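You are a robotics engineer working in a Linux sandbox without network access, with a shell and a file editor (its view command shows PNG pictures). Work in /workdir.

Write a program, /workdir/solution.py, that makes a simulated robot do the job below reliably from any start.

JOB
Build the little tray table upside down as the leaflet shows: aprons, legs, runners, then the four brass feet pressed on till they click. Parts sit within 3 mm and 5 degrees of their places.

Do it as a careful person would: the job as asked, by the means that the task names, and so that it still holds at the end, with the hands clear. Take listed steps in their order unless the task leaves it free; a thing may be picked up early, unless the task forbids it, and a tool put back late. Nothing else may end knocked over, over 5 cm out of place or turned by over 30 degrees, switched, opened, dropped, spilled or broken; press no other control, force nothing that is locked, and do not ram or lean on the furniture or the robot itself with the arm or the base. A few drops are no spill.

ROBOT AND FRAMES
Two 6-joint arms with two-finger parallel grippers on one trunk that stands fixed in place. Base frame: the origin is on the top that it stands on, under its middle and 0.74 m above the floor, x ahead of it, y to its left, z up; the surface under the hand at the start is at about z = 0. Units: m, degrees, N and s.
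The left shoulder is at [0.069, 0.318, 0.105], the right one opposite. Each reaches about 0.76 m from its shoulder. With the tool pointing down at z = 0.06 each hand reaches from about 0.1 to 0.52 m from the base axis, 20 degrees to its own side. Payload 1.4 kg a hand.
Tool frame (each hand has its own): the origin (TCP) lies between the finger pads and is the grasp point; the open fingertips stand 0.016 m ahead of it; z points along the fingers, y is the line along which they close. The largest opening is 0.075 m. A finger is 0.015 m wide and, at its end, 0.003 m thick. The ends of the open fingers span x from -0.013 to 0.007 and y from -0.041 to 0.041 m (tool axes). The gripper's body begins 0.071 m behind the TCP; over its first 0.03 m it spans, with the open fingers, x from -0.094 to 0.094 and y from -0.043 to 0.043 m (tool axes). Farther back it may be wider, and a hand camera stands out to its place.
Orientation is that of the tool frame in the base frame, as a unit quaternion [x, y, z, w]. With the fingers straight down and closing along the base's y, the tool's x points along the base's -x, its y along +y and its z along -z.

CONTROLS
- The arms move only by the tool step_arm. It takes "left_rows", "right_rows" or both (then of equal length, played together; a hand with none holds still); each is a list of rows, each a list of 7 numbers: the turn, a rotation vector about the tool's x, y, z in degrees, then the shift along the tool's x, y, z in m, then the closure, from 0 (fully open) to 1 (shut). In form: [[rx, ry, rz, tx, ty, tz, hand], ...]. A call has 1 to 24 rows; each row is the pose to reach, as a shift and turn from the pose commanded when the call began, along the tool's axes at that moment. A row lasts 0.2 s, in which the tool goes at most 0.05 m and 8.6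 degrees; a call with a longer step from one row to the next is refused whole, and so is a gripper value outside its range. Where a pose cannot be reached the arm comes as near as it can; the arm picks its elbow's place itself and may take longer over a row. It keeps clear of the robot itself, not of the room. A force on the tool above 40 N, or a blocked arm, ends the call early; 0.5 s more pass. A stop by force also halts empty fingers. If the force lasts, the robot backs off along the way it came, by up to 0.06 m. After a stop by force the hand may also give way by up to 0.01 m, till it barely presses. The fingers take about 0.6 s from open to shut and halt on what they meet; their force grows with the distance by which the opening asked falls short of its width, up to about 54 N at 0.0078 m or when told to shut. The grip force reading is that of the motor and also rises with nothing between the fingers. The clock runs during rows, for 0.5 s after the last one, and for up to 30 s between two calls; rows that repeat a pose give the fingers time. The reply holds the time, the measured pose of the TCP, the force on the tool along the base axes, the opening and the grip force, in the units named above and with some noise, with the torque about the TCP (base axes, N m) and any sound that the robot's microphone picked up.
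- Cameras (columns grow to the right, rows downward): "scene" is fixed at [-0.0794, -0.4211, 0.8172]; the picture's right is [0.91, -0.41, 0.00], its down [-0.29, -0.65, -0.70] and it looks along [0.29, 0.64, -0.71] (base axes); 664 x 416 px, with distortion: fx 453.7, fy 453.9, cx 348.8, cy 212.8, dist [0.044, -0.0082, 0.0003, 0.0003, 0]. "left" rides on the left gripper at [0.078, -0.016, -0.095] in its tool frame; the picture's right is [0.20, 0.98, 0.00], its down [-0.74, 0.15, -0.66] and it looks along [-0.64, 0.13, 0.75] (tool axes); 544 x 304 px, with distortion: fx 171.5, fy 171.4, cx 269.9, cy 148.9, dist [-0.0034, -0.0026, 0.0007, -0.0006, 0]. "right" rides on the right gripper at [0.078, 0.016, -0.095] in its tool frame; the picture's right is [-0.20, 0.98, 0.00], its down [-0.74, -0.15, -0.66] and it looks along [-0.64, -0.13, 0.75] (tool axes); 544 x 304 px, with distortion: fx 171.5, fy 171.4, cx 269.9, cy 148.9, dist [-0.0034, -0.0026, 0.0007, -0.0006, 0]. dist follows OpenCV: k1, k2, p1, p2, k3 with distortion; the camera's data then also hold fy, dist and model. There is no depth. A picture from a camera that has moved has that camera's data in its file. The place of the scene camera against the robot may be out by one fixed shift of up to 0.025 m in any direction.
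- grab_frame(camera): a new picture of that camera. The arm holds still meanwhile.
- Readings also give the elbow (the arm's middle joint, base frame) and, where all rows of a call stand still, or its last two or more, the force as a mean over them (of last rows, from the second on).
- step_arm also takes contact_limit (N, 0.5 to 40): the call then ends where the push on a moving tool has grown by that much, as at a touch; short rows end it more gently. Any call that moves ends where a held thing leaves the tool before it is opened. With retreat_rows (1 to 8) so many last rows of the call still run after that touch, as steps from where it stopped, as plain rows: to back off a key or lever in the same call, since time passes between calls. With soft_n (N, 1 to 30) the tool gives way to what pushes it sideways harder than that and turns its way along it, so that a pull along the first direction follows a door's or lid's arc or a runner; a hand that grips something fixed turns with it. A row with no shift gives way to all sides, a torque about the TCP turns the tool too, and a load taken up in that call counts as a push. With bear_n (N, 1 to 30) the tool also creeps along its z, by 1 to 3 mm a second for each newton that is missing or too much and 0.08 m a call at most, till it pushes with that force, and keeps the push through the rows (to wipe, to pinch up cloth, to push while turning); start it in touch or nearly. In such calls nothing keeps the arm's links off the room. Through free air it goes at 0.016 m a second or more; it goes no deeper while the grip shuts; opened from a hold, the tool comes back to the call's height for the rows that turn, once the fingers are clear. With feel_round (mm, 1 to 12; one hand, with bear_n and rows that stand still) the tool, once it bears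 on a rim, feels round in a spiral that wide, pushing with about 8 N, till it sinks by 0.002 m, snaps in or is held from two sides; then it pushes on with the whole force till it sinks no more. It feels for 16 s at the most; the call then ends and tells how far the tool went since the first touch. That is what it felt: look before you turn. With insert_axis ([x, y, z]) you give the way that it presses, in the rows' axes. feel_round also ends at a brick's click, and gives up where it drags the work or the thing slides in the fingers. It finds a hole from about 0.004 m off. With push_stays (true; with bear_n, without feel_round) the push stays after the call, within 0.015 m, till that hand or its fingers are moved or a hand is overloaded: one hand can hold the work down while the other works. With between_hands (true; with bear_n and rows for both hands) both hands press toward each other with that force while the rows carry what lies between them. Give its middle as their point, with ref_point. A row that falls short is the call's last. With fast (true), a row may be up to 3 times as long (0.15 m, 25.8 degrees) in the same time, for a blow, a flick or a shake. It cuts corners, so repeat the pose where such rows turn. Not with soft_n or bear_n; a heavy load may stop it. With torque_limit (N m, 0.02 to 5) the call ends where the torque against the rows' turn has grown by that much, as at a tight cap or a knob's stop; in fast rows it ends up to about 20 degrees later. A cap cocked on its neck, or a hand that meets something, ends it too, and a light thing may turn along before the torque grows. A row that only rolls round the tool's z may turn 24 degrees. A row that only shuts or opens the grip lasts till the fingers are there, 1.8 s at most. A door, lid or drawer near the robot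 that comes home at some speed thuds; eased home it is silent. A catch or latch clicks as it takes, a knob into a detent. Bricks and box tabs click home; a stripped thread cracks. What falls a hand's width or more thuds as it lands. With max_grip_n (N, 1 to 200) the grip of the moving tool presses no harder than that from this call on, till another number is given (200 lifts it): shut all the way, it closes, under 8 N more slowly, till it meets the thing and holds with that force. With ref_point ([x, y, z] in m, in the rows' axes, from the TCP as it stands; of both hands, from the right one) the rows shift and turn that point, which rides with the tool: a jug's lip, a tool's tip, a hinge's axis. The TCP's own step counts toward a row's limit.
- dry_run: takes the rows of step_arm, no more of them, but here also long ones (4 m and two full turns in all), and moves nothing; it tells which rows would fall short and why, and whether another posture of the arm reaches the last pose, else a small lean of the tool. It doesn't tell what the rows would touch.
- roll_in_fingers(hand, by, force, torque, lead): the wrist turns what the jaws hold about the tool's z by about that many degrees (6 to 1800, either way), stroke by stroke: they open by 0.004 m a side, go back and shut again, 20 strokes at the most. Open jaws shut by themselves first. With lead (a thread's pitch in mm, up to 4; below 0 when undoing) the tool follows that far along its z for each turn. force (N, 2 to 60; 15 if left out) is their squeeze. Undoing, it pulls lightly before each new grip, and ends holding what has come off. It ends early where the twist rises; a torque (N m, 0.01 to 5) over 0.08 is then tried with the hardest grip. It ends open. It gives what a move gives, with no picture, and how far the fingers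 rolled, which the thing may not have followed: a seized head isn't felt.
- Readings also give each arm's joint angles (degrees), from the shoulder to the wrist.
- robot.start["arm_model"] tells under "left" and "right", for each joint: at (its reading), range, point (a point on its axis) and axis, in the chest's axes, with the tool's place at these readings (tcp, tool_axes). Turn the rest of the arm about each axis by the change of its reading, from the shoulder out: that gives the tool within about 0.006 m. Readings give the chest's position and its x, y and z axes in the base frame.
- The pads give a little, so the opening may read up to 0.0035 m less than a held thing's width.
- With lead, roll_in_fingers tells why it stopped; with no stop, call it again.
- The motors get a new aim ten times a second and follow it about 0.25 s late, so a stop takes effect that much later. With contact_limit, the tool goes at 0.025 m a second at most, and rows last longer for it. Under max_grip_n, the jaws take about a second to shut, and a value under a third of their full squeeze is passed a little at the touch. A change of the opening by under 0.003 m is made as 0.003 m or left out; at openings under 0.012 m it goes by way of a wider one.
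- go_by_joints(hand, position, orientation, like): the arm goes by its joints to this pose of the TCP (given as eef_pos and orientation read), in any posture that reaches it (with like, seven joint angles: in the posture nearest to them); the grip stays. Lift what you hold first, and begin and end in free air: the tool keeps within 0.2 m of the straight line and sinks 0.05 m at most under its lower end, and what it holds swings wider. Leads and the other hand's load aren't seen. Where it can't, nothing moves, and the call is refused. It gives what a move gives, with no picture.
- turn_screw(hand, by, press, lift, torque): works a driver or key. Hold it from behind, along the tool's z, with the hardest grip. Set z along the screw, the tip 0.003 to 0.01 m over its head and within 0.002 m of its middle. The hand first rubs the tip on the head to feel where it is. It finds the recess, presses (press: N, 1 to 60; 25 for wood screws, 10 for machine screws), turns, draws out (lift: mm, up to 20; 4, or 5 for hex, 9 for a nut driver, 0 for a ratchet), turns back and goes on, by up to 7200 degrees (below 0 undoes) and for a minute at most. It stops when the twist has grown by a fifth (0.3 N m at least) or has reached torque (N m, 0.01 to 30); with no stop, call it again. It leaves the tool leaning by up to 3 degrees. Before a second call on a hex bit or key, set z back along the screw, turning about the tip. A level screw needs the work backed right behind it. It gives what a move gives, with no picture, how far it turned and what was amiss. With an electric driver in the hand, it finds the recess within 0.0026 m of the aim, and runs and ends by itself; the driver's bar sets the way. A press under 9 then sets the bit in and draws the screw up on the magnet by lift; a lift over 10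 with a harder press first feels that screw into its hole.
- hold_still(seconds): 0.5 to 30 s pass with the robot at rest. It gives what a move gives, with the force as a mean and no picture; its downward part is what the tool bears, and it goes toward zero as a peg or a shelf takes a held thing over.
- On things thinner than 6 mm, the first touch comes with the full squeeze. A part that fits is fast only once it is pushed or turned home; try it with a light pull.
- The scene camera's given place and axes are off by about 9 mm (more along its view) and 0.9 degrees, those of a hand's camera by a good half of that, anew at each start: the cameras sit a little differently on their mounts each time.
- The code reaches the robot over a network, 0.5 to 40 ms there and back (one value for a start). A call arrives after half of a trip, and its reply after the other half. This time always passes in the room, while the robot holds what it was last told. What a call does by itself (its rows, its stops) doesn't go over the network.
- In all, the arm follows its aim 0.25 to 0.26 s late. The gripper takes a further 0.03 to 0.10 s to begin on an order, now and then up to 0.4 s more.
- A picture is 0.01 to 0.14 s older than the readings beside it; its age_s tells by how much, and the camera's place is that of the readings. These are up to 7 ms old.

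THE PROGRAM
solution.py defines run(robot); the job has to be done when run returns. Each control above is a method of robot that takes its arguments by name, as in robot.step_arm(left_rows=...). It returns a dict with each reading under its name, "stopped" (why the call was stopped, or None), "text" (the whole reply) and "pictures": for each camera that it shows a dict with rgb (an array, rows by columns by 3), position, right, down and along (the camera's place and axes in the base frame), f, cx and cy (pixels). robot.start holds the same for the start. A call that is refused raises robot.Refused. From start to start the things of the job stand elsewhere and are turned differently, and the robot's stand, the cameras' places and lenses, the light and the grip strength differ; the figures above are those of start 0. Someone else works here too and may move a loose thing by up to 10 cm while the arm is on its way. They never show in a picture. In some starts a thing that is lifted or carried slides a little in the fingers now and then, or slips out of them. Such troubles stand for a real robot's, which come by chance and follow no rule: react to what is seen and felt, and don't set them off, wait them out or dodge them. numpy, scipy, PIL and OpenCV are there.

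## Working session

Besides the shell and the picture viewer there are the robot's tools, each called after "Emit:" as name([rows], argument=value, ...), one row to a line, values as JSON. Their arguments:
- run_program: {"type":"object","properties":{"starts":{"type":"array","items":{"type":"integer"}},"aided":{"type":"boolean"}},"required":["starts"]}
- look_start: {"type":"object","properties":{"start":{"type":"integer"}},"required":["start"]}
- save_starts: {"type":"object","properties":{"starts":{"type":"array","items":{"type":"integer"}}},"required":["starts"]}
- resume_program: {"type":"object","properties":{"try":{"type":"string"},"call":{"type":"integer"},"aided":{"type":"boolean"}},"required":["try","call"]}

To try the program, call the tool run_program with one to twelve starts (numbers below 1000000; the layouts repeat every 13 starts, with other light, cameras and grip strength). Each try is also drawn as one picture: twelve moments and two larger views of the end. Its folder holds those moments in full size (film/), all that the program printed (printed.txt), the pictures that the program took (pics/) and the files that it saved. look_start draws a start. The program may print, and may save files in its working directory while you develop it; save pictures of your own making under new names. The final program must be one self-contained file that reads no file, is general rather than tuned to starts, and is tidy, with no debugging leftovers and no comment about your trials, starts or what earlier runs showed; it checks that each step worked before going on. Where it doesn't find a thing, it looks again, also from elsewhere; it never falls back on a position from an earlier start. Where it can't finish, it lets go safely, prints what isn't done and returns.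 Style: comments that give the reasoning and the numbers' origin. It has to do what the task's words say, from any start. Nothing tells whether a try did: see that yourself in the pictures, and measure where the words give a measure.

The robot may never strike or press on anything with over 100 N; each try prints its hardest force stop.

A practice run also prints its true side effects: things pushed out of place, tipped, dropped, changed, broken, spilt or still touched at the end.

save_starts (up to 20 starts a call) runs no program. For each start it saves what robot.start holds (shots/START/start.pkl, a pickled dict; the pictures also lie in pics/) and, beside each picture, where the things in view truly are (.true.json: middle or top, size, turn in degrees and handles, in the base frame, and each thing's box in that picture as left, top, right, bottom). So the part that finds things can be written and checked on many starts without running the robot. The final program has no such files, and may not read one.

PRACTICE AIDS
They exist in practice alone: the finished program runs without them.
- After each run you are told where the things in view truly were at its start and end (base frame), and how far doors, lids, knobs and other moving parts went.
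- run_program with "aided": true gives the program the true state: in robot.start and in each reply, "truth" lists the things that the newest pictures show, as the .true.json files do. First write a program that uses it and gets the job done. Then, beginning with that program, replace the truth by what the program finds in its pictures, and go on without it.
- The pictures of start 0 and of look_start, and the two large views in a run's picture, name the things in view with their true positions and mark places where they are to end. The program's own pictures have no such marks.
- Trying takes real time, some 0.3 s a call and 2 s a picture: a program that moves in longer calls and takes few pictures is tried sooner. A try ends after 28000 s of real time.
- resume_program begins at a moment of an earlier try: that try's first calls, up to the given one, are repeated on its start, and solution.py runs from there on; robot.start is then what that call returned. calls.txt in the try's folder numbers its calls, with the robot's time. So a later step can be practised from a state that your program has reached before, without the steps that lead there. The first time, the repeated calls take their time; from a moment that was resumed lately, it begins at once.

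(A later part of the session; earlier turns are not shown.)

```bash
cd /workdir; cat src/e_motion.py; cat src/g_plan.py
```

```text
# -------------------------------------------------------------------------------------- motion

FULL_WIDTH, SHUT, FINGERTIP = 0.075, 0.004, 0.016
# How far a joint may stand from its aim before its motor overcomes the friction.
STICTION = np.array([0.2, 0.33, 0.5, 0.4, 0.35, 0.3]) * DEG
STIFFNESS = np.array([80, 80, 80, 10, 10, 10])      # N m/rad: force readings against how far the joints give


class Trouble(Exception):
    """A step didn't work."""


def tool_pose(heading, tilt):
    """Fingers down, the camera looking toward heading, and the fingers leaning that way by tilt."""
    return turn(Z, heading) @ turn(Y, -np.asarray(tilt)) @ FINGERS_DOWN


def lifted(tools, height):
    """Tool poses raised square to their line of closing, so that what is between the fingers stays there."""
    y = tools[..., :3, Y]
    return shift(*np.moveaxis(unit(UP - y * y[..., Z:]) * height, -1, 0)) @ tools


def gripper_balls():
    """Balls (centre and radius, tool frame) that fill the gripper's body, its camera and the shut fingers."""
    body = [(x, y, z, 22) for x, z in ((-76, -72), (-72, -85), (-45, -85), (-15, -85)) for y in (-24, 0, 24)]
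    body += [(x, y, -93, 22) for x in (15, 45, 74) for y in (-21, 21)]
    body += [(-44, 0, -130, 50), (20, 0, -130, 35), (80, 0, -118, 40)]
    fingers = []
    for z in (14.4, 8, 1, -7, -16, -27, -40, -56):
        radius = np.interp(z, (-48, -12, 16), (12, 4, 1.5))
        front, back = 6 - radius, np.interp(z, (-69, 16), (-83, -6)) + radius
        for x in np.linspace(front, back, 2 + int((front - back) / max(7, 2.5 * radius))):
            fingers += [(x, side * radius, z, radius) for side in (1, -1)]
    for_each_width = np.outer([0] * len(body) + [0.5, -0.5] * (len(fingers) // 2), (0, 1, 0, 0))
    return np.array(body + fingers) * MM, for_each_width


GRIPPER_BALLS, GRIPPER_OPENING = gripper_balls()


def shape_balls(shape):
    """Balls that fill a part, in its own frame."""
    balls = []
    for centre, half in shape.boxes:
        radius = min(half)
        axes = [np.linspace(radius - h, h - radius, 1 + int(np.ceil((h - radius) / 0.007))) for h in half]
        balls += [(*point, 1.2 * radius) for point in carry(centre, grid(*axes))]
    return np.array(balls)


def placed(T, balls):
    centres = carry(T, balls[..., :3])
    return np.concatenate([centres, np.broadcast_to(balls[..., 3:], centres.shape[:-1] + (1,))], -1)


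def clearance(obstacles, balls):
    """From each obstacle (first axis) to the nearest ball of each set."""
    return (obstacles.distance(balls[..., :3]) - balls[..., 3]).min(-1)


LINK_BALLS = {1: np.array([(0, 0, z, 0.045) for z in (0.13, 0.2, 0.264)]),
              2: np.array([(x, 0, 0.06, 0.04) for x in (0.06, 0.12, 0.18, 0.245)]),
              3: np.array([(0, 0, -0.05, 0.045)])}


# The robot stops short where these balls of the gripper would meet its columns, their foot plates
# or the pole, each taken as a rod with a radius (mapped with dry_run, good to about 1 cm).
GUARDS = np.array([(-23, 0, -47, 82), (92, 0, -85, 34)]) * MM
TRUNK = Boxes([(shift(0.06, y), (0, 0, 0.095)) for y in (0.3, -0.3)]
              + [(shift(0.07, y), (0, 0.082, 0.061)) for y in (0.3, -0.3)] + [(shift(), (0, 0, 0.2))])
TRUNK_RADII = np.array([0.044, 0.044, 0, 0, 0.03])


def straight(start, goal, count):
    """So many poses along the straight way from start to goal, the goal included."""
    change = twist(inv(start) @ goal)
    return np.array([start @ delta(change * (k + 1) / count) for k in range(count)])


class Arm(ArmModel):
    """One arm: what it was last told, what it reads, and the ways to move it."""

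    def __init__(self, robot, side):
        self.robot, self.side, self.closure, self.snapped = robot, side, 0.0, False
        self.held = self.other = None
        super().__init__(side, inv(self.read_pose(robot.start)) @ camera_pose(robot.start["pictures"][side]))
        self.read(robot.start)
        self.aim = self.sent = self.q
        self.sent_known, self.refused = False, np.zeros((0, 6))
        self.lag, self.lag_looks = np.zeros(6), 0

    def read_pose(self, reply):
        T = shift(*reply[self.side + "_eef_pos"])
        T[:3, :3] = Rotation.from_quat(reply[self.side + "_orientation"]).as_matrix()
        return T

    def read(self, reply):
        self.q = solve(arm_base(self.side), self.read_pose(reply))
        self.reply = reply
        for arm in filter(None, (self, self.other)):
            arm.width = reply[arm.side + "_width"]

    def commanded(self, q):
        return chain(arm_base(self.side), np.asarray(q))[-1]

    def rows(self, path, closure):
        """The rows of a call that runs through these joint aims."""
        changes = inv(self.commanded(self.sent)) @ self.commanded(path - self.lag)
        changes = [twist(T) / np.repeat([DEG, 1], 3) for T in changes]
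        return {self.side + "_rows": [[*change.round(6).tolist(), float(closure)] for change in changes]}

    def play(self, path):
        """Run through these joint aims, one to a row.  Raises Trouble if the robot stops short."""
        for first in range(0, len(path), 20):       # 20 rows stay under half a turn
            aims = path[first:first + 20]
            self.read(self.robot.step_arm(**self.rows(aims, self.closure)))
            self.snapped |= any(sound in str(self.reply.get("heard")) for sound in ("snap", "click"))
            self.aim, self.sent = aims[-1], aims[-1] - self.lag
            if self.reply["stopped"] or "out of reach" in self.reply["text"]:
                if not self.reply["stopped"]:
                    self.refused = np.vstack([self.refused, self.q])
                # A stop resets the commanded poses of both arms.
                self.aim = self.sent = self.q
                self.sent_known = self.other.sent_known = False
                raise Trouble(f"the {self.side} arm stopped short ({self.reply['stopped'] or 'out of reach'})")

    def learn_lag(self):
        """Settled in free air, the arm rests up to a millimetre off its aim, and much the same nearby."""
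        self.lag_looks += 1
        self.lag = self.lag + np.clip(self.q - self.sent - self.lag, -3 * STICTION, 3 * STICTION) / (self.lag_looks + 0.3)

    def accepts(self, tool):
        """Close to the trunk, ask the robot whether it would go to this true pose, and remember a no."""
        q = self.joints_for(tool)
        if self.trunk_gaps(q).min() > 0.02:
            return True
        self.resync()
        above, inward = self.raised(q[0]), q + np.array([0, -0.4, 0.8, -0.4, 0, 0]) * DEG      # 3 mm to spare
        path = np.vstack([np.linspace(self.aim, above, 8), np.linspace(above, inward, 8)])
        if "fall short" not in self.robot.dry_run(**self.rows(path, self.closure))["text"]:
            return True
        self.refused = np.vstack([self.refused, q])
        return False

    def resync(self):
        """Rows count from the commanded pose, which only an absolute move makes known."""
        if not self.sent_known:
            T = self.commanded(self.sent)
            self.read(self.robot.go_by_joints(hand=self.side, position=T[:3, 3].tolist(),
                                              orientation=Rotation.from_matrix(T[:3, :3]).as_quat().tolist(),
                                              like=self.reply[self.side + "_joint angles"]))
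            self.sent_known = not self.reply["stopped"]

    def between(self, start, goal, stride):
        """Joint aims from start to goal, gently started and stopped, the tool going at most stride a row."""
        poses = self.commanded(np.linspace(start, goal, 9))
        steps = np.array([twist(inv(a) @ b) for a, b in zip(poses, poses[1:])])
        rows = 8 * max(norm(steps[:, 3:]).max() / stride, norm(steps[:, :3]).max() / (8 * DEG))
        speed = np.r_[0.5, np.ones(max(0, int(np.ceil(rows)) - 1)), 0.5]
        return start + (goal - start) * (np.cumsum(speed) / speed.sum())[:, None]

    def glide(self, waypoints, stride=0.04):
        stops = [self.aim, *waypoints]
        self.play(np.vstack([self.between(a, b, stride) for a, b in zip(stops, stops[1:])]))

    def line(self, goal, stride=0.008):
        """Joint aims along the straight way from the present aim to a true pose of the tool."""
        start = self.tool(self.aim)
        change = twist(inv(start) @ goal)
        count = 1 + int(max(norm(change[3:]) / stride, norm(change[:3]) / (3 * DEG)))
        return np.array([self.joints_for(T) for T in straight(start, goal, count)])

    def shake(self, q):
        """A back-and-forth of each joint by its stiction, signed so that the fingertips move least."""
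        frames = chain(arm_base(self.side), q)
        twists = adjoint(inv(frames[-1] @ shift(z=FINGERTIP))) @ joint_twists(frames)
        patterns = grid((1,), *[(1, -1)] * 5) * STICTION
        return patterns[norm(patterns @ twists[3:].T).argmin()]

    def settling(self, q, count=12):
        """A fading shake leaves each joint in the middle of its friction band: 0.4 mm off instead of 2."""
        k = np.arange(count + 1)
        return q + self.shake(q) * (4 * (1 - k / count) * (-1.0) ** k)[:, None]

    def go(self, goal, stride=0.008, settle=False):
        path = self.line(goal, stride)
        if (self.slacks(path) < np.minimum(0, self.slacks(self.aim)) - 2 * DEG).any():
            raise Trouble("the way leaves the arm's range")
        self.play(np.vstack([path, self.settling(path[-1])]) if settle else path)

    def pressing(self, tool, point, newtons):
        """The joint aim that presses straight down on a point which the tool meets at this pose.

        Aiming lower would do it too, but the soft joints would then push aside nearly as hard.
        """
        q = self.joints_for(tool)
        twists = joint_twists(chain(self.base(), q + self.errors[self.OFFSET]))
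        return q + twists.T @ np.r_[np.cross(point, -UP), -UP] * newtons / STIFFNESS

    def ease_to(self, aim):
        self.play(np.linspace(self.aim, aim, 6)[1:])

    def grip(self, width):
        self.closure = 1 - width / FULL_WIDTH
        self.play(np.array([self.sent + self.lag]))

    def trunk_gaps(self, q):
        return np.moveaxis(clearance(TRUNK, placed(self.commanded(q), GUARDS)), 0, -1) - TRUNK_RADII

    def slacks(self, q):
        """How far joint aims keep from each limit, in rad; a gap of 1 cm counts as a degree.

        The limits are the joints' ends, the trunk, the swing axis under the wrist, and refused aims.
        """
        frames = chain(arm_base(self.side), q)
        gaps = np.concatenate([self.trunk_gaps(q) + 0.015, (inv(frames[0]) @ frames[-2])[..., X, 3:] - 0.04], -1)
        refused = np.abs(q[..., None, :] - self.refused).max(-1) - 3 * DEG
        return np.concatenate([q - LOWEST, HIGHEST - q, gaps * DEG / 0.01, refused], -1)

    def room(self, tools):
        """The least slack at true poses of the tool; the wrist must be in range truly as well as by its reading."""
        true = solve(self.base(), tools)
        return np.minimum(self.slacks(true - self.errors[self.OFFSET]).min(-1), (HIGHEST - np.abs(true))[..., 3:].min(-1))

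    def leaning(self, tool):
        """This pose of the tool, its fingers leaning outward as far as the wrist needs to reach it."""
        out = tool[:3, 3] - self.base()[:3, 3]
        spot = shift(*tool[:3, 3]) @ turn(Z, np.arctan2(out[Y], out[X]))
        leans = spot @ turn(Y, -np.arange(0, 50) * DEG) @ inv(spot) @ tool
        room = self.room(leans)
        return leans[np.minimum(room, 0).argmax()]

    def balls(self, q, width=None, load=True):
        """The balls of arm, gripper and held part in the base frame, for joint aims q (... x 6)."""
        frames = chain(self.base(), q + self.errors[self.OFFSET])
        balls = [placed(frames[k], LINK_BALLS[k]) for k in LINK_BALLS]
        opening = np.multiply.outer(self.width if width is None else width, GRIPPER_OPENING)
        balls.append(placed(frames[-1], GRIPPER_BALLS + opening))
        if self.held and load:
            balls.append(placed(frames[-1] @ self.held.local, shape_balls(self.held.shape)))
        return np.concatenate(balls, -2)

    def bulk(self, q):
        """Boxes for the other arm to keep away from.  The fingers count only while they hold something."""
        return [(shift(*ball[:3]), [0.9 * ball[3]] * 3) for ball in self.balls(q, load=False) if self.held or ball[3] > 0.02]

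    def raised(self, swing):
        """Drawn in and high, where the arm is in nobody's way."""
        return np.r_[swing, np.array([-28, 105, 68, 0, 0]) * DEG]

    def route(self, goal, obstacles, rng, margin=0.025):
        """Waypoints to the joint aim goal that keep a margin, which may shrink toward tight ends."""
        ends = np.array([self.aim, goal])
        tight, end_points = clearance(obstacles, self.balls(ends))[..., None], self.commanded(ends)[:, None, :3, 3]
        least = np.minimum(2 * DEG, self.slacks(ends).min(0)) - 0.2 * DEG

        def free(a, b):
            q = np.linspace(a, b, 3 + int(np.abs(b - a).max() / (2 * DEG)))
            away = norm(self.commanded(q)[:, :3, 3] - end_points)
            needed = np.minimum(margin, (tight - 0.002 + 0.15 * away).min(1))
            return (self.slacks(q) > least).all() and (clearance(obstacles, self.balls(q)) > needed).all()

        if free(*ends):
            return [goal]
        # Grow a tree from each end, mostly upward and inward, until the two see each other.
        trees = [[[ends[0]]], [[goal]]]
        for attempt in range(600):
            mine, other = trees[attempt % 2], trees[1 - attempt % 2]
            path = mine[rng.integers(len(mine))] if rng.random() < 0.5 else mine[0]
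            toward = self.raised(path[-1][0]) + rng.normal(0, 1, 6) * (15, 20, 20, 20, 20, 50) * DEG
            node = np.clip(path[-1] + (toward - path[-1]) * rng.uniform(0.15, 1), LOWEST + 3 * DEG, HIGHEST - 3 * DEG)
            if free(path[-1], node):
                mine.append(path + [node])
                for back in sorted(other, key=lambda p: np.abs(p[-1] - node).max())[:3]:
                    if free(node, back[-1]):
                        way = (mine[-1] + back[::-1])[::1 - 2 * (attempt % 2)]
                        k = 1
                        while k < len(way) - 1:
                            if free(way[k - 1], way[k + 1]):
                                del way[k]
                            else:
                                k += 1
                        return way[1:]
        raise Trouble("no free way")


# ------------------------------------------------------------------------------------ planning

TILTS = np.arange(-25, 31, 5) * DEG     # forward, the camera sinks; backward, the fingers' backs do
TIP_HALF = 0.006                        # half the width of a fingertip


class Kind:
    """How the parts of one shape are held and where they go.

    places are poses in the top's frame; entry is how far above its place a part first meets the
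    work.  grasps holds tool poses in the part's frame, a row for each turn that leaves the part
    looking the same.  The best grasp is the first of offsets, which leaves the near end in sight,
    and the first of holds: the fingertips' height on the part and their gap to it while open (mm),
    their lean to the side (degrees), and what it costs to use that hold.
    """

    def __init__(self, shape, places, entry, thickness, holds, offsets=(0,), headings=(0,), turns=2):
        self.shape, self.places, self.entry, self.thickness = shape, places, entry, thickness
        half = shape.boxes[0][1]
        self.corners = grid((half[X], -half[X]), (half[Y], -half[Y]), (0,))
        self.turns = turn(Z, np.arange(turns) * 2 * np.pi / turns)
        hold, offset, heading, tilt = grid(range(len(holds)), offsets, np.multiply(headings, DEG), TILTS).T
        height, gap, lean, cost = (np.array(holds)[hold.astype(int)] * (MM, MM, DEG, 1)).T
        if shape is LEG:        # the pads' middle goes between the two beads of the shaft
            grasps = shift(z=height + FINGERTIP) @ tool_pose(heading, tilt)
        else:                   # the lower corner of the fingertips stays at that height
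            grasps = (shift(-offset, 0, height + TIP_HALF * np.abs(np.sin(tilt)))
                      @ turn(X, lean) @ tool_pose(heading, tilt) @ shift(z=-FINGERTIP))
        self.grasps, self.openings = self.turns[:, None] @ grasps, thickness + 2 * gap
        self.dislike = (((tilt + 5 * DEG) / (30 * DEG)) ** 2 + np.abs(offset - offsets[0]) / 0.02
                        + 0.7 * np.sin(heading) ** 2 + cost)


def kinds():
    """The leaflet's steps in their order."""
    floor, across = TOP_HEIGHT - GROOVE_DEPTH, turn(Z, np.pi / 2)
    sides, (x, y) = np.array([1, -1]), grid((LEG_X, -LEG_X), (LEG_Y, -LEG_Y)).T
    runner_level, peg = floor + LEG_SHOULDER, LEG_HEIGHT - LEG_SHOULDER
    # Aprons stand only 14 mm apart in the top, and the rack's ribs reach 10 mm up their sides.
    apron_holds = [(12.5, 4, 0, 0), (17, 4, 0, 5)]
    return [
        Kind(LONG_APRON, shift(0, sides * LEG_Y, floor), GROOVE_DEPTH, 0.008, apron_holds, (0.042, 0.06, 0.02)),
        Kind(SHORT_APRON, shift(sides * SHORT_APRON_X, 0, floor) @ across, GROOVE_DEPTH, 0.008, apron_holds,
             (0, 0.02, 0.036, -0.02)),
        Kind(LEG, shift(x, y, floor), APRON_HEIGHT, 0.018, [(57.5, 6, 0, 0)], headings=range(0, 180, 15)),
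        Kind(RUNNER, shift(sides * LEG_X, 0, runner_level) @ across, peg, 0.024,
             [(2, 6, 0, 0), (6, 3.5, 0, 3), (5.5, 6, 16, 9), (5.5, 6, -16, 9)], (0.016, 0.035, -0.01, 0.055, -0.035)),
        Kind(FOOT, shift(x, y, runner_level + RUNNER_HEIGHT), peg - RUNNER_HEIGHT, 0.018, [(2.5, 6, 0, 0), (3.5, 2.5, 0, 2.5)], turns=24)]


def strain(arm, tools, lift, widths, obstacles):
    """The cost of working at these tool poses and lift above them: endless if out of reach or blocked."""
    both = np.stack([tools, lifted(tools, lift)])
    room, cost = arm.room(both).min(0), np.full(tools.shape[:-2], np.inf)
    reached = np.argwhere(room > 0)
    for first in range(0, len(reached), 48):        # in lots, to spare memory
        lot = tuple(reached[first:first + 48].T)
        aims = solve(arm.base(), both[(slice(None), *lot)]) - arm.errors[arm.OFFSET]
        balls = arm.balls(aims, np.broadcast_to(widths, cost.shape)[lot], load=False)
        balls[..., 3] *= np.where(balls[..., 3] > 0.02, 1.2, 1)      # the bulk is less well known than the tips
        gaps = clearance(obstacles.near(balls, 0.015), balls).min(1)
        tight = np.where(gaps > 0, 3 * np.exp(-np.abs(gaps) / 0.003) + 4 * np.exp(-np.abs(gaps) / 0.001), np.inf)
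        cost[lot] = tight.sum(0) + 3 * np.exp(-room[lot] / (3 * DEG))
    return cost


def end_pinches(reaches, height, across):
    """Frames near both ends of a long part, z pointing outward, turned about that by across."""
    return (turn(Z, (0, np.pi))[:, None] @ shift(reaches, 0, height / 2) @ turn(Y, np.pi / 2) @ turn(Z, across)).reshape(-1, 4, 4)


# Where fallen parts are pinched: frames whose y is the line of closing, the thickness there, and
# the cost of coming at various angles from the frame's z.  Aprons and runners are taken near an end,
# and legs by the block, to be handed over.  A leg that is taken aslant by the shaft can be stood up
# at once, and a foot comes the nearer to standing the more it is taken from its closed end.
SQUARE_ON, ALL_ROUND = ((0, 90, 130), (3, 0, 2)), turn(Z, np.arange(0, 180, 15) * DEG)
PINCHES = {
    LONG_APRON: [(end_pinches((0.075, 0.092), APRON_HEIGHT, np.pi / 2), APRON_HEIGHT, *SQUARE_ON)],
    SHORT_APRON: [(end_pinches((0.051,), APRON_HEIGHT, np.pi / 2), APRON_HEIGHT, *SQUARE_ON)],
    RUNNER: [(end_pinches((0.045, 0.08), RUNNER_HEIGHT, np.pi / 2), RUNNER_HEIGHT, *SQUARE_ON),
             (end_pinches((0.045, 0.08), RUNNER_HEIGHT, 0), 0.024, *SQUARE_ON)],
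    LEG: [(shift(z=0.0735) @ ALL_ROUND, 0.018, (55, 65, 90, 130), (0, 6, 30, 40)),
          (shift(z=0.02) @ turn(X, np.pi) @ ALL_ROUND[::6], 0.022, (0, 90, 130), (12, 6, 8))],
    FOOT: [(FOOT.middle @ ALL_ROUND, 0.018, (0, 55, 70, 85, 140, 150, 165, 180), (0, 3, 8, 25, 30, 36, 55, 55))]}


def fallen_grasps(part):
    """For each way to pinch a fallen part: the grasps from above, their openings and dislikes, and the thickness."""
    for frames, thickness, angles, costs in PINCHES[part.shape]:
        frame, heading, angle, depth, gap = grid(range(len(frames)), (0, np.pi), range(-180, 180, 5), (8, 5, 2.5, 1), (6, 3)).T
        grasps = frames[frame.astype(int)] @ tool_pose(heading, angle * DEG) @ shift(z=depth * MM - FINGERTIP)
        _, roll, down, _ = (part.pose @ grasps)[:, Z].T
        dislike = np.interp(np.abs(angle), angles, costs) + 10 * np.exp(-depth / 3) + 6 - gap + 7 * (1 + down) + 10 * roll ** 2
        usable = (down < -0.5) & (np.abs(roll) < 0.75) & (np.abs(angle) <= angles[-1])
        yield grasps[usable], thickness + 2 * gap[usable] * MM, dislike[usable], thickness


class Move:
    """What an arm does next with a part: take it with a grasp, or bring it to a goal if it is held.

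    The goal is a place in the top if the move is final.  Else it is a spot on the bench or, if
    there is a move of the other arm to follow on, in the air.
    """

    def __init__(self, cost, arm, part, grasp, opening, thickness, goal=None, top=None, follow=None):
        self.cost, self.arm, self.part, self.grasp = cost, arm, part, grasp
        self.opening, self.thickness, self.goal, self.follow = opening, thickness, goal, follow
        self.final, self.tools = top is not None, [] if part.parent else [part.pose @ grasp]
        if goal is not None:
            self.tools.append((top.pose if top else np.eye(4)) @ goal @ grasp)


def cheapest(moves):
    return min(moves, key=lambda move: move.cost)
```

```bash
cd /workdir; cat src/f_finding.py
```

```text
# -------------------------------------------------------------------------------- finding things

def silhouette(view, boxes):
    """The pixels that these boxes (base frame) cover in a view."""
    covered, into, nearest = np.zeros_like(view.open), inv(view.arm.camera(view.q)[0]), 0.02
    for pose, half in boxes:
        corners = carry(into @ pose, grid((1, -1), (1, -1), (1, -1)) * half)
        ahead, behind = corners[corners[:, 2] > nearest], corners[corners[:, 2] <= nearest, None]
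        cuts = behind + (ahead - behind) * (nearest - behind[..., 2:]) / (ahead - behind)[..., 2:]
        if len(ahead):
            pixels = view.project(np.vstack([ahead, *cuts]))
            cv2.fillConvexPoly(covered, cv2.convexHull((pixels * 16).astype(np.int32)), 1, shift=4)
    return covered > 0


def bench_colour(views):
    """The median colour of the work area in these views, most of which is bare bench and trays."""
    points, colours = grid(np.arange(0.08, 0.46, 0.01), np.arange(-0.55, 0.55, 0.01), (0,)), []
    for view in views:
        seen = carry(inv(view.arm.camera(view.q)[0]), points)
        pixels = view.project(seen)
        colours.append(view.colours(pixels[None])[0, view.shows(pixels) & (seen[:, 2] > 0.03)])
    return np.median(chroma(np.vstack(colours)), 0)


# The top's face, then its grooves and pockets, each with 3 mm to spare: x, y, half length, half width.
TOP_PATCHES = ([(0, 0, 0.125, 0.09)] + [(x, y, 0.015, 0.015) for x, y in grid((LEG_X, -LEG_X), (LEG_Y, -LEG_Y))]
               + [patch for s in (1, -1) for patch in ((0, s * LEG_Y, 0.104, 0.008), (s * SHORT_APRON_X, 0, 0.008, 0.062))])


def evidence(view, things, shape, lying=False):
    """How much each pixel speaks for a shape, and which pixels count.

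    Those don't that these things of the same tint cover, or the leaflet with its drawings, or the basket.
    But on the smooth part of the top, a leg that lies there shows by its roughness.
    """
    tint, counted = np.float32(view.tints[..., shape.tint]), view.open > 0
    for thing in [thing for thing in things if thing.shape.tint in (shape.tint, PAPER, BAMBOO)]:
        covered = silhouette(view, thing.boxes())
        if thing.shape is TOP and lying:
            patches = [(thing.pose @ shift(x, y, TOP_HEIGHT), (*half, 0)) for x, y, *half in TOP_PATCHES]
            tint[covered] = view.roughness[covered]
            covered &= ~silhouette(view, patches[:1]) | silhouette(view, patches[1:])
        counted &= ~covered
    return tint, counted


def tint_cover(view, thing, others=()):
    """The sum of the evidence over the thing's silhouette, and the number of those pixels."""
    tint, counted = evidence(view, others, thing.shape, thing.fallen)
    inside = silhouette(view, thing.boxes()) & counted
    return np.array([tint[inside].sum(), inside.sum()])


class Search:
    """How a shape is looked for: the heights of the layers, its turns, and the doubt left about its pose."""

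    def __init__(self, heights, yaws, degrees, millimetres, least_share=0.35):
        self.heights, self.yaws = heights, np.array(yaws) * DEG
        self.cov, self.least_share = spread(degrees, millimetres), least_share


# All stands on the bench or in a tray, but a runner may lie askew on a tray's rim.
# Brass mirrors its surroundings, so only a small share of a foot shows its tint.
HALF_TURN = range(0, 180, 4)
SEARCHES = {
    TOP: Search((0.018,), HALF_TURN, (0, 0, 4), (12, 12, 0.1)),
    LEAFLET: Search((0.005,), range(-130, -49, 4), (0, 0, 3), (12, 12, 0.1), 0.1),
    BASKET: Search((0.02,), range(0, 90, 10), 1, 1),
    LEG_TRAY: Search((0.013,), range(-135, -44, 2), (0, 0, 0.7), (2, 2, 0.5), 0.1),
    APRON_TRAY: Search((0.013,), range(-135, -44, 2), (0, 0, 0.7), (2, 2, 0.5), 0.1),
    LONG_APRON: Search((0.022,), HALF_TURN, (0.3, 0.3, 2), (7, 5, 1)),
    SHORT_APRON: Search((0.022,), HALF_TURN, (0.3, 0.3, 3), (7, 5, 1)),
    RUNNER: Search((0.018,), HALF_TURN, (12, 3, 2), (6, 5, 7)),
    LEG: Search((0.03, 0.06, 0.09), (0,), (0.3, 0.3, 12), (7, 7, 1)),
    FOOT: Search((0.012,), (0,), (0.5, 0.5, 0), (5, 5, 1), 0.08)}
KNOWN_TURN = spread((0.3, 0.3, 1.2), (4, 4, 2.5))


def ways_to_lie(turns):
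    """These turns of a long part, also sloping and shifted along it, and how far such a start may be off."""
    along, slope = grid((0, -0.02, 0.02), np.array([0, -25, 25, -55, 55]) * DEG).T
    return ((turn(Y, slope) @ shift(along))[:, None] @ turns).reshape(-1, 4, 4), spread((15, 10, 4), (8, 6, 8))


# Fallen parts: the half length and half width of what shows from above, and the ways in which they may lie.
APRON_WAYS = ways_to_lie(turn(X, np.array([45, 90, 135, -45, -90, -135]) * DEG))
QUARTERS = turn(X, np.array([-45, 0, 45, 90]) * DEG)
FALLS = {LONG_APRON: ((0.1, 0.014), *APRON_WAYS), SHORT_APRON: ((0.058, 0.014), *APRON_WAYS),
         RUNNER: ((0.088, 0.01), *ways_to_lie(QUARTERS)),
         LEG: ((0.055, 0.011), *ways_to_lie(np.vstack([QUARTERS @ turn(Y, way * DEG) for way in (90, -90)]))),
         FOOT: ((0.008, 0.008), [np.eye(4), turn(X, np.pi), *turn(Z, np.arange(0, 360, 30) * DEG) @ turn(Y, np.pi / 2)],
                spread((0.7, 0.7, 15), 5))}
FALL_HEIGHTS = (0.011, 0.026, 0.05, 0.125)      # the middle of a part on the bench, the top, the aprons, the legs


class Trial:
    """A guess at a thing, fitted to a survey's views, but not yet believed."""

    def __init__(self, survey, shape, pose, cov=None, hinted=False):
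        self.shape, self.hinted, self.cov = shape, hinted, SEARCHES[shape].cov if cov is None else cov
        with survey.scene.tentatively():
            thing = survey.scene.add(shape, pose, self.cov)
            self.quality = survey.measure(thing) if len(shape.sharp) else 1.0
            self.pose = thing.pose

    def score(self, survey):
        """Tint over root area is a matched filter: greatest for the true shape, whatever the contrast."""
        tint, area = survey.cover(Thing(self.shape, self.pose))
        self.share = tint / area
        if tint < SEARCHES[self.shape].least_share * area or not (self.hinted or survey.vacant(self.shape, self.pose)):
            return 0.0
        return (1.2 if self.hinted else 1) * self.quality * tint / np.sqrt(area)


def clearness(trial):
    return trial.quality


class Survey:
    """Finds things in a set of views.

    The views are laid over each other as seen from above; what stands at the height of such a layer
    is sharp in it.  The likely spots are then tried by fitting the shape in the nearest views.
    """

    CELL = 2 * MM
    POINTS = (grid(range(320), range(-460, 460), (0,)) * CELL).reshape(320, -1, 3).astype(np.float32)

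    def __init__(self, scene, views):
        self.scene, self.views = scene, views

    def layer(self, height, shape, lying=False):
        """The mean over the views of the evidence for a shape, near and steep views counting most."""
        total, weights = 0.0, 0.02
        for view in self.views:
            camera = view.arm.camera(view.q)[0]
            seen = carry((inv(camera) @ shift(z=height)).astype(np.float32), self.POINTS)
            pixels = view.project(seen).astype(np.float32)
            weight = view.shows(pixels) * (seen[..., 2] > 0.03) * (camera[Z, 3] - height) * 0.09 / norm(seen) ** 3
            picture = np.multiply(*evidence(view, self.scene.things, shape, lying))
            total = total + weight * cv2.remap(picture, pixels, None, cv2.INTER_LINEAR)
            weights = weights + weight
        return (total / weights).astype(np.float32)

    def cover(self, thing):
        others = [other for other in self.scene.things if other is not thing]
        return sum(tint_cover(view, thing, others) for view in self.views) + (0, 20)

    def answers(self, layer, boxes, yaws):
        """For each cell, at the best of the yaws: how much fuller the layer is under the boxes than round them."""
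        half = (np.abs(boxes.into[:, None, :3, 3]) + boxes.half).max((0, 1))[:2]
        margin = 0.012 + 0.1 * half[Y]
        side = np.arange(-(cells := int((norm(half) + margin) / self.CELL)), cells + 1) * self.CELL
        best, best_yaws = np.zeros_like(layer), np.zeros_like(layer)
        for yaw in yaws:
            beyond = np.abs(carry(boxes.into @ turn(Z, -yaw), grid(side, side, (0,)))) - boxes.half
            beyond = np.maximum(beyond[..., X], beyond[..., Y]).min(0).reshape(len(side), -1)
            inside, around = beyond <= 0, (beyond > 0.3 * margin) & (beyond < margin)
            answer = cv2.filter2D(layer, -1, inside / inside.sum() - around / around.sum(), borderType=cv2.BORDER_CONSTANT)
            best_yaws[answer > best], best = yaw, np.maximum(answer, best)
        return best, best_yaws, half + margin

    def summits(self, shape, best, yaws, half):
        """The poses with the best answers, no two within the same footprint."""
        if shape.tint in PART_TINTS:        # parts are within an arm's reach
            best *= np.min([norm(self.POINTS - arm.base()[:3, 3]) for arm in self.scene.arms], 0) < 0.58
        while best.max() > 0.2 * SEARCHES[shape].least_share:
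            at = np.unravel_index(best.argmax(), best.shape)
            pose = shift(*self.POINTS[at]) @ turn(Z, yaws[at])
            best[(np.abs(carry(inv(pose), self.POINTS))[..., :2] < half).all(-1)] = 0
            yield pose, at

    def likely(self, shape, count):
        """The poses at which an upright shape is most filled with its tint, and the ground round it least."""
        search, boxes = SEARCHES[shape], Boxes(shape.boxes if shape.tint == RIM else shape.boxes[:1])
        layer, poses = np.min([self.layer(height, shape) for height in search.heights], 0), []
        for pose, _ in self.summits(shape, *self.answers(layer, boxes, search.yaws)):
            if shape.tint in PART_TINTS and shape is not TOP:
                pose[Z, 3] = self.scene.ground(pose) + 0.006 * (shape is RUNNER)
            if self.vacant(shape, pose, 0.004):
                poses.append(pose)
            if len(poses) == count:
                break
        return poses

    def likely_fallen(self, shape, tried):
        """The likeliest middle of a fallen part that hasn't been tried, if any.  High ones lie on the work."""
        top, = [thing for thing in self.scene.things if thing.shape is TOP]
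        beside = Boxes(top.boxes()).distance(self.POINTS)[0]
        boxes, yaws = Boxes([(shift(), (*FALLS[shape][0], 0))]), SEARCHES[RUNNER].yaws
        best, yaws, half = zip(*(self.answers(self.layer(height, shape, True), boxes, yaws) for height in FALL_HEIGHTS))
        best = np.multiply(best, [beside > 0.002, beside < 1, beside < 0.04, beside < 0.04])
        level = best.argmax(0)
        for pose, at in self.summits(shape, best.max(0), np.choose(level, yaws), half[0]):
            if all(norm((pose - other)[:2, 3]) > 0.02 for other in tried):
                return shift(z=FALL_HEIGHTS[level[at]]) @ pose
        return None

    def vacant(self, shape, pose, depth=0.0):
        """Whether the shape's core could stand there, at most so deep in a known thing other than a tray.

        A tenth of it may lie deeper, for an end can reach into an apron's scallop or a leg's slot.
        """
        boxes = Boxes([box for thing in self.scene.things if thing.shape.tint != RIM for box in thing.boxes()])
        gaps = boxes.distance(carry(pose, shape_balls(shape)[:, :3])).min(0, initial=1)
        return np.mean(gaps < 0.002 - depth) < 0.1

    def outline(self, view, thing):
        return Outline(view, thing.looks, self.scene.expect(view, thing)[0], self.scene.hiders(view, thing))

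    def best_views(self, thing, count):
        def sight(view):
            return len(self.outline(view, thing)) / (norm(self.scene.expect(view, thing)[0][:3, 3]) + 0.1) ** 2

        return sorted(self.views, key=sight, reverse=True)[:count]

    def measure(self, thing):
        """Fit the thing in the views that show it best.  Gives the mean quality of the fits."""
        # The top is large and sharp: it is what the arms' errors are learned from.
        count, quality = (10, 0.6) if thing.shape is TOP else (4, 0.25)
        fits = []
        for view in self.best_views(thing, count):
            self.scene.begin(view)
            fits.append(self.scene.observe(view, thing, quality=quality))
        return np.average([fit.quality * fit.good for fit in fits], weights=[fit.points + 1 for fit in fits])

    def fallen_trial(self, shape, spot):
        """A fallen part may rest on anything.  One view would leave that open, so five are searched at once."""
        (_, ways, doubt), rng, starts = FALLS[shape], np.random.default_rng(0), []
        views = self.best_views(Thing(shape, spot @ ways[0] @ inv(shape.middle)), 5)
        for way in ways:
            thing, into = Thing(shape, spot @ way @ inv(shape.middle)), adjoint(shape.middle @ inv(way))
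            cov = into @ doubt @ into.T
            for share in (1, 0.3, 0.1, 0):
                outlines = [outline for view in views if len(outline := self.outline(view, thing))]
                if outlines and share:
                    thing.correct(search(outlines, np.zeros(6), share * cov, rng))
            if outlines:
                support = np.concatenate([outline.nearest_edges(1)[1] for outline in outlines])
                starts.append((support.sum() / np.sqrt(len(support)), thing.pose, 0.05 * cov))
        trials = [Trial(self, shape, pose, cov) for _, pose, cov in sorted(starts, key=lambda start: -start[0])[:8]]
        note("fallen", shape.name, spot[:3, 3] / MM, " ".join("%.0f/%.2f" % (t.score(self), t.quality) for t in trials))
        scores = [trial.score(self) for trial in trials]
        # Seen from near, even a foot scores about 15; the floor beyond the bench's edge gives up to 6.
        return [self.right_way_up(trials[np.argmax(scores)])] if max(scores, default=0) > 7 else []

    def right_way_up(self, trial):
        """A runner is the same either way up.  A foot's ends are told apart by its hole."""
        other = trial.pose @ trial.shape.turned_over
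        if (trial.shape is RUNNER and other[Z, Z] > 0
                or trial.shape is FOOT and self.hollowness(other) > self.hollowness(trial.pose)):
            trial.pose = other
        return trial

    def hollowness(self, pose):
        """Above zero if there seems to be a hole in the underside of a foot with this pose.

        Seen at a slant, the hole is darker than the face round it by 0.4 to 2 in log grey; the closed end is even.
        """
        circles = carry(turn(Z, np.arange(16) * np.pi / 8), np.array([(0.007, 0, 0), (0.003, 0, 0)]))
        foot, total = Thing(FOOT, pose), 0.0
        for view in self.views:
            T = self.scene.expect(view, foot)[0]
            seen, facing = carry(T, circles), unit(T[:3, 3]) @ T[:3, Z]
            if 0.3 < facing < 0.95 and 0.03 < T[Z, 3] and view.shows(view.project(seen)).all() \
                    and not self.scene.hiders(view, foot).hide(np.zeros(3), seen[:, 0], 0).any():
                face, hole = np.median(chroma(view.colours(view.project(seen)))[..., 2], 0)
                total += np.clip(face - hole - 0.2, -0.3, 0.5) / norm(T[:3, 3]) ** 3
                note("hole", face - hole, facing, norm(T[:3, 3]))
        return total

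    def best_trial(self, shape, pose):
        trial = Trial(self, shape, pose)
        if shape is LEG:        # first the turn of the square block, then which way its slot runs
            trial = max(trial, *(Trial(self, shape, pose @ turn(Z, yaw * DEG)) for yaw in (30, 60)), key=clearness)
            trial = max(trial, Trial(self, shape, trial.pose @ turn(Z, np.pi / 2)), key=clearness)
        return trial

    def accept(self, shape, pose, cov):
        thing = self.scene.add(shape, pose, cov)
        if shape.tint in (*PART_TINTS, RIM):
            self.measure(thing)
        return thing

    def find(self, wanted, hints=(), look_closely=None):
        """Add so many things of each shape to the scene, the clearest first.  The hints are tried too.

        Each thing found takes its pixels out of the search, which lets fainter ones stand out in the next round.
        With look_closely, which gives more views of a spot, parts that the hints miss may also have fallen.
        """
        wanted, found, tried = dict(wanted), [], {shape: [] for shape in wanted}
        trials = [Trial(self, hint.shape, hint.pose, KNOWN_TURN, hinted=True) for hint in hints if wanted.get(hint.shape)]
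        for lap, least_quality in enumerate((0.48, 0.48, 0.42, 0.36, 0.3) if look_closely else (0.48, 0.3)):
            for shape in [shape for shape, count in wanted.items() if count and (lap or not look_closely)]:
                if look_closely and (spot := self.likely_fallen(shape, tried[shape])) is not None:
                    tried[shape].append(spot)
                    self.views += look_closely(spot)
                    trials += self.fallen_trial(shape, spot)
                if not (look_closely and shape is FOOT):
                    trials += [self.best_trial(shape, pose) for pose in self.likely(shape, 2 * wanted[shape] + 1)]
            while True:
                scores = {trial: trial.score(self) for trial in trials
                          if wanted[trial.shape] and trial.quality > least_quality}
                best = max(scores, key=scores.get, default=None)
                if not scores.get(best):
                    break
                note("found", best.shape.name, best.pose[:3, 3] / MM, best.pose[Z, :3] * 10, best.quality, best.share, scores[best], best.hinted)
                found.append(self.accept(best.shape, best.pose, best.cov))
                wanted[best.shape] -= 1
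        return found

    def square_up(self, legs):
        """Legs in a row straddle the rail, so their slots run along the row."""
        for count in range(len(legs), 2, -1):
            for row in itertools.combinations(legs, count):
                spots = np.array([leg.pose[:2, 3] for leg in row])
                _, (_, across), ((x, y), _) = np.linalg.svd(spots - spots.mean(0), full_matrices=False)
                if across < 0.005:
                    for leg in row:
                        self.scene.remove(leg)
                        self.accept(LEG, shift(*leg.pose[:3, 3]) @ turn(Z, np.arctan2(y, x)), KNOWN_TURN)
                    return
```

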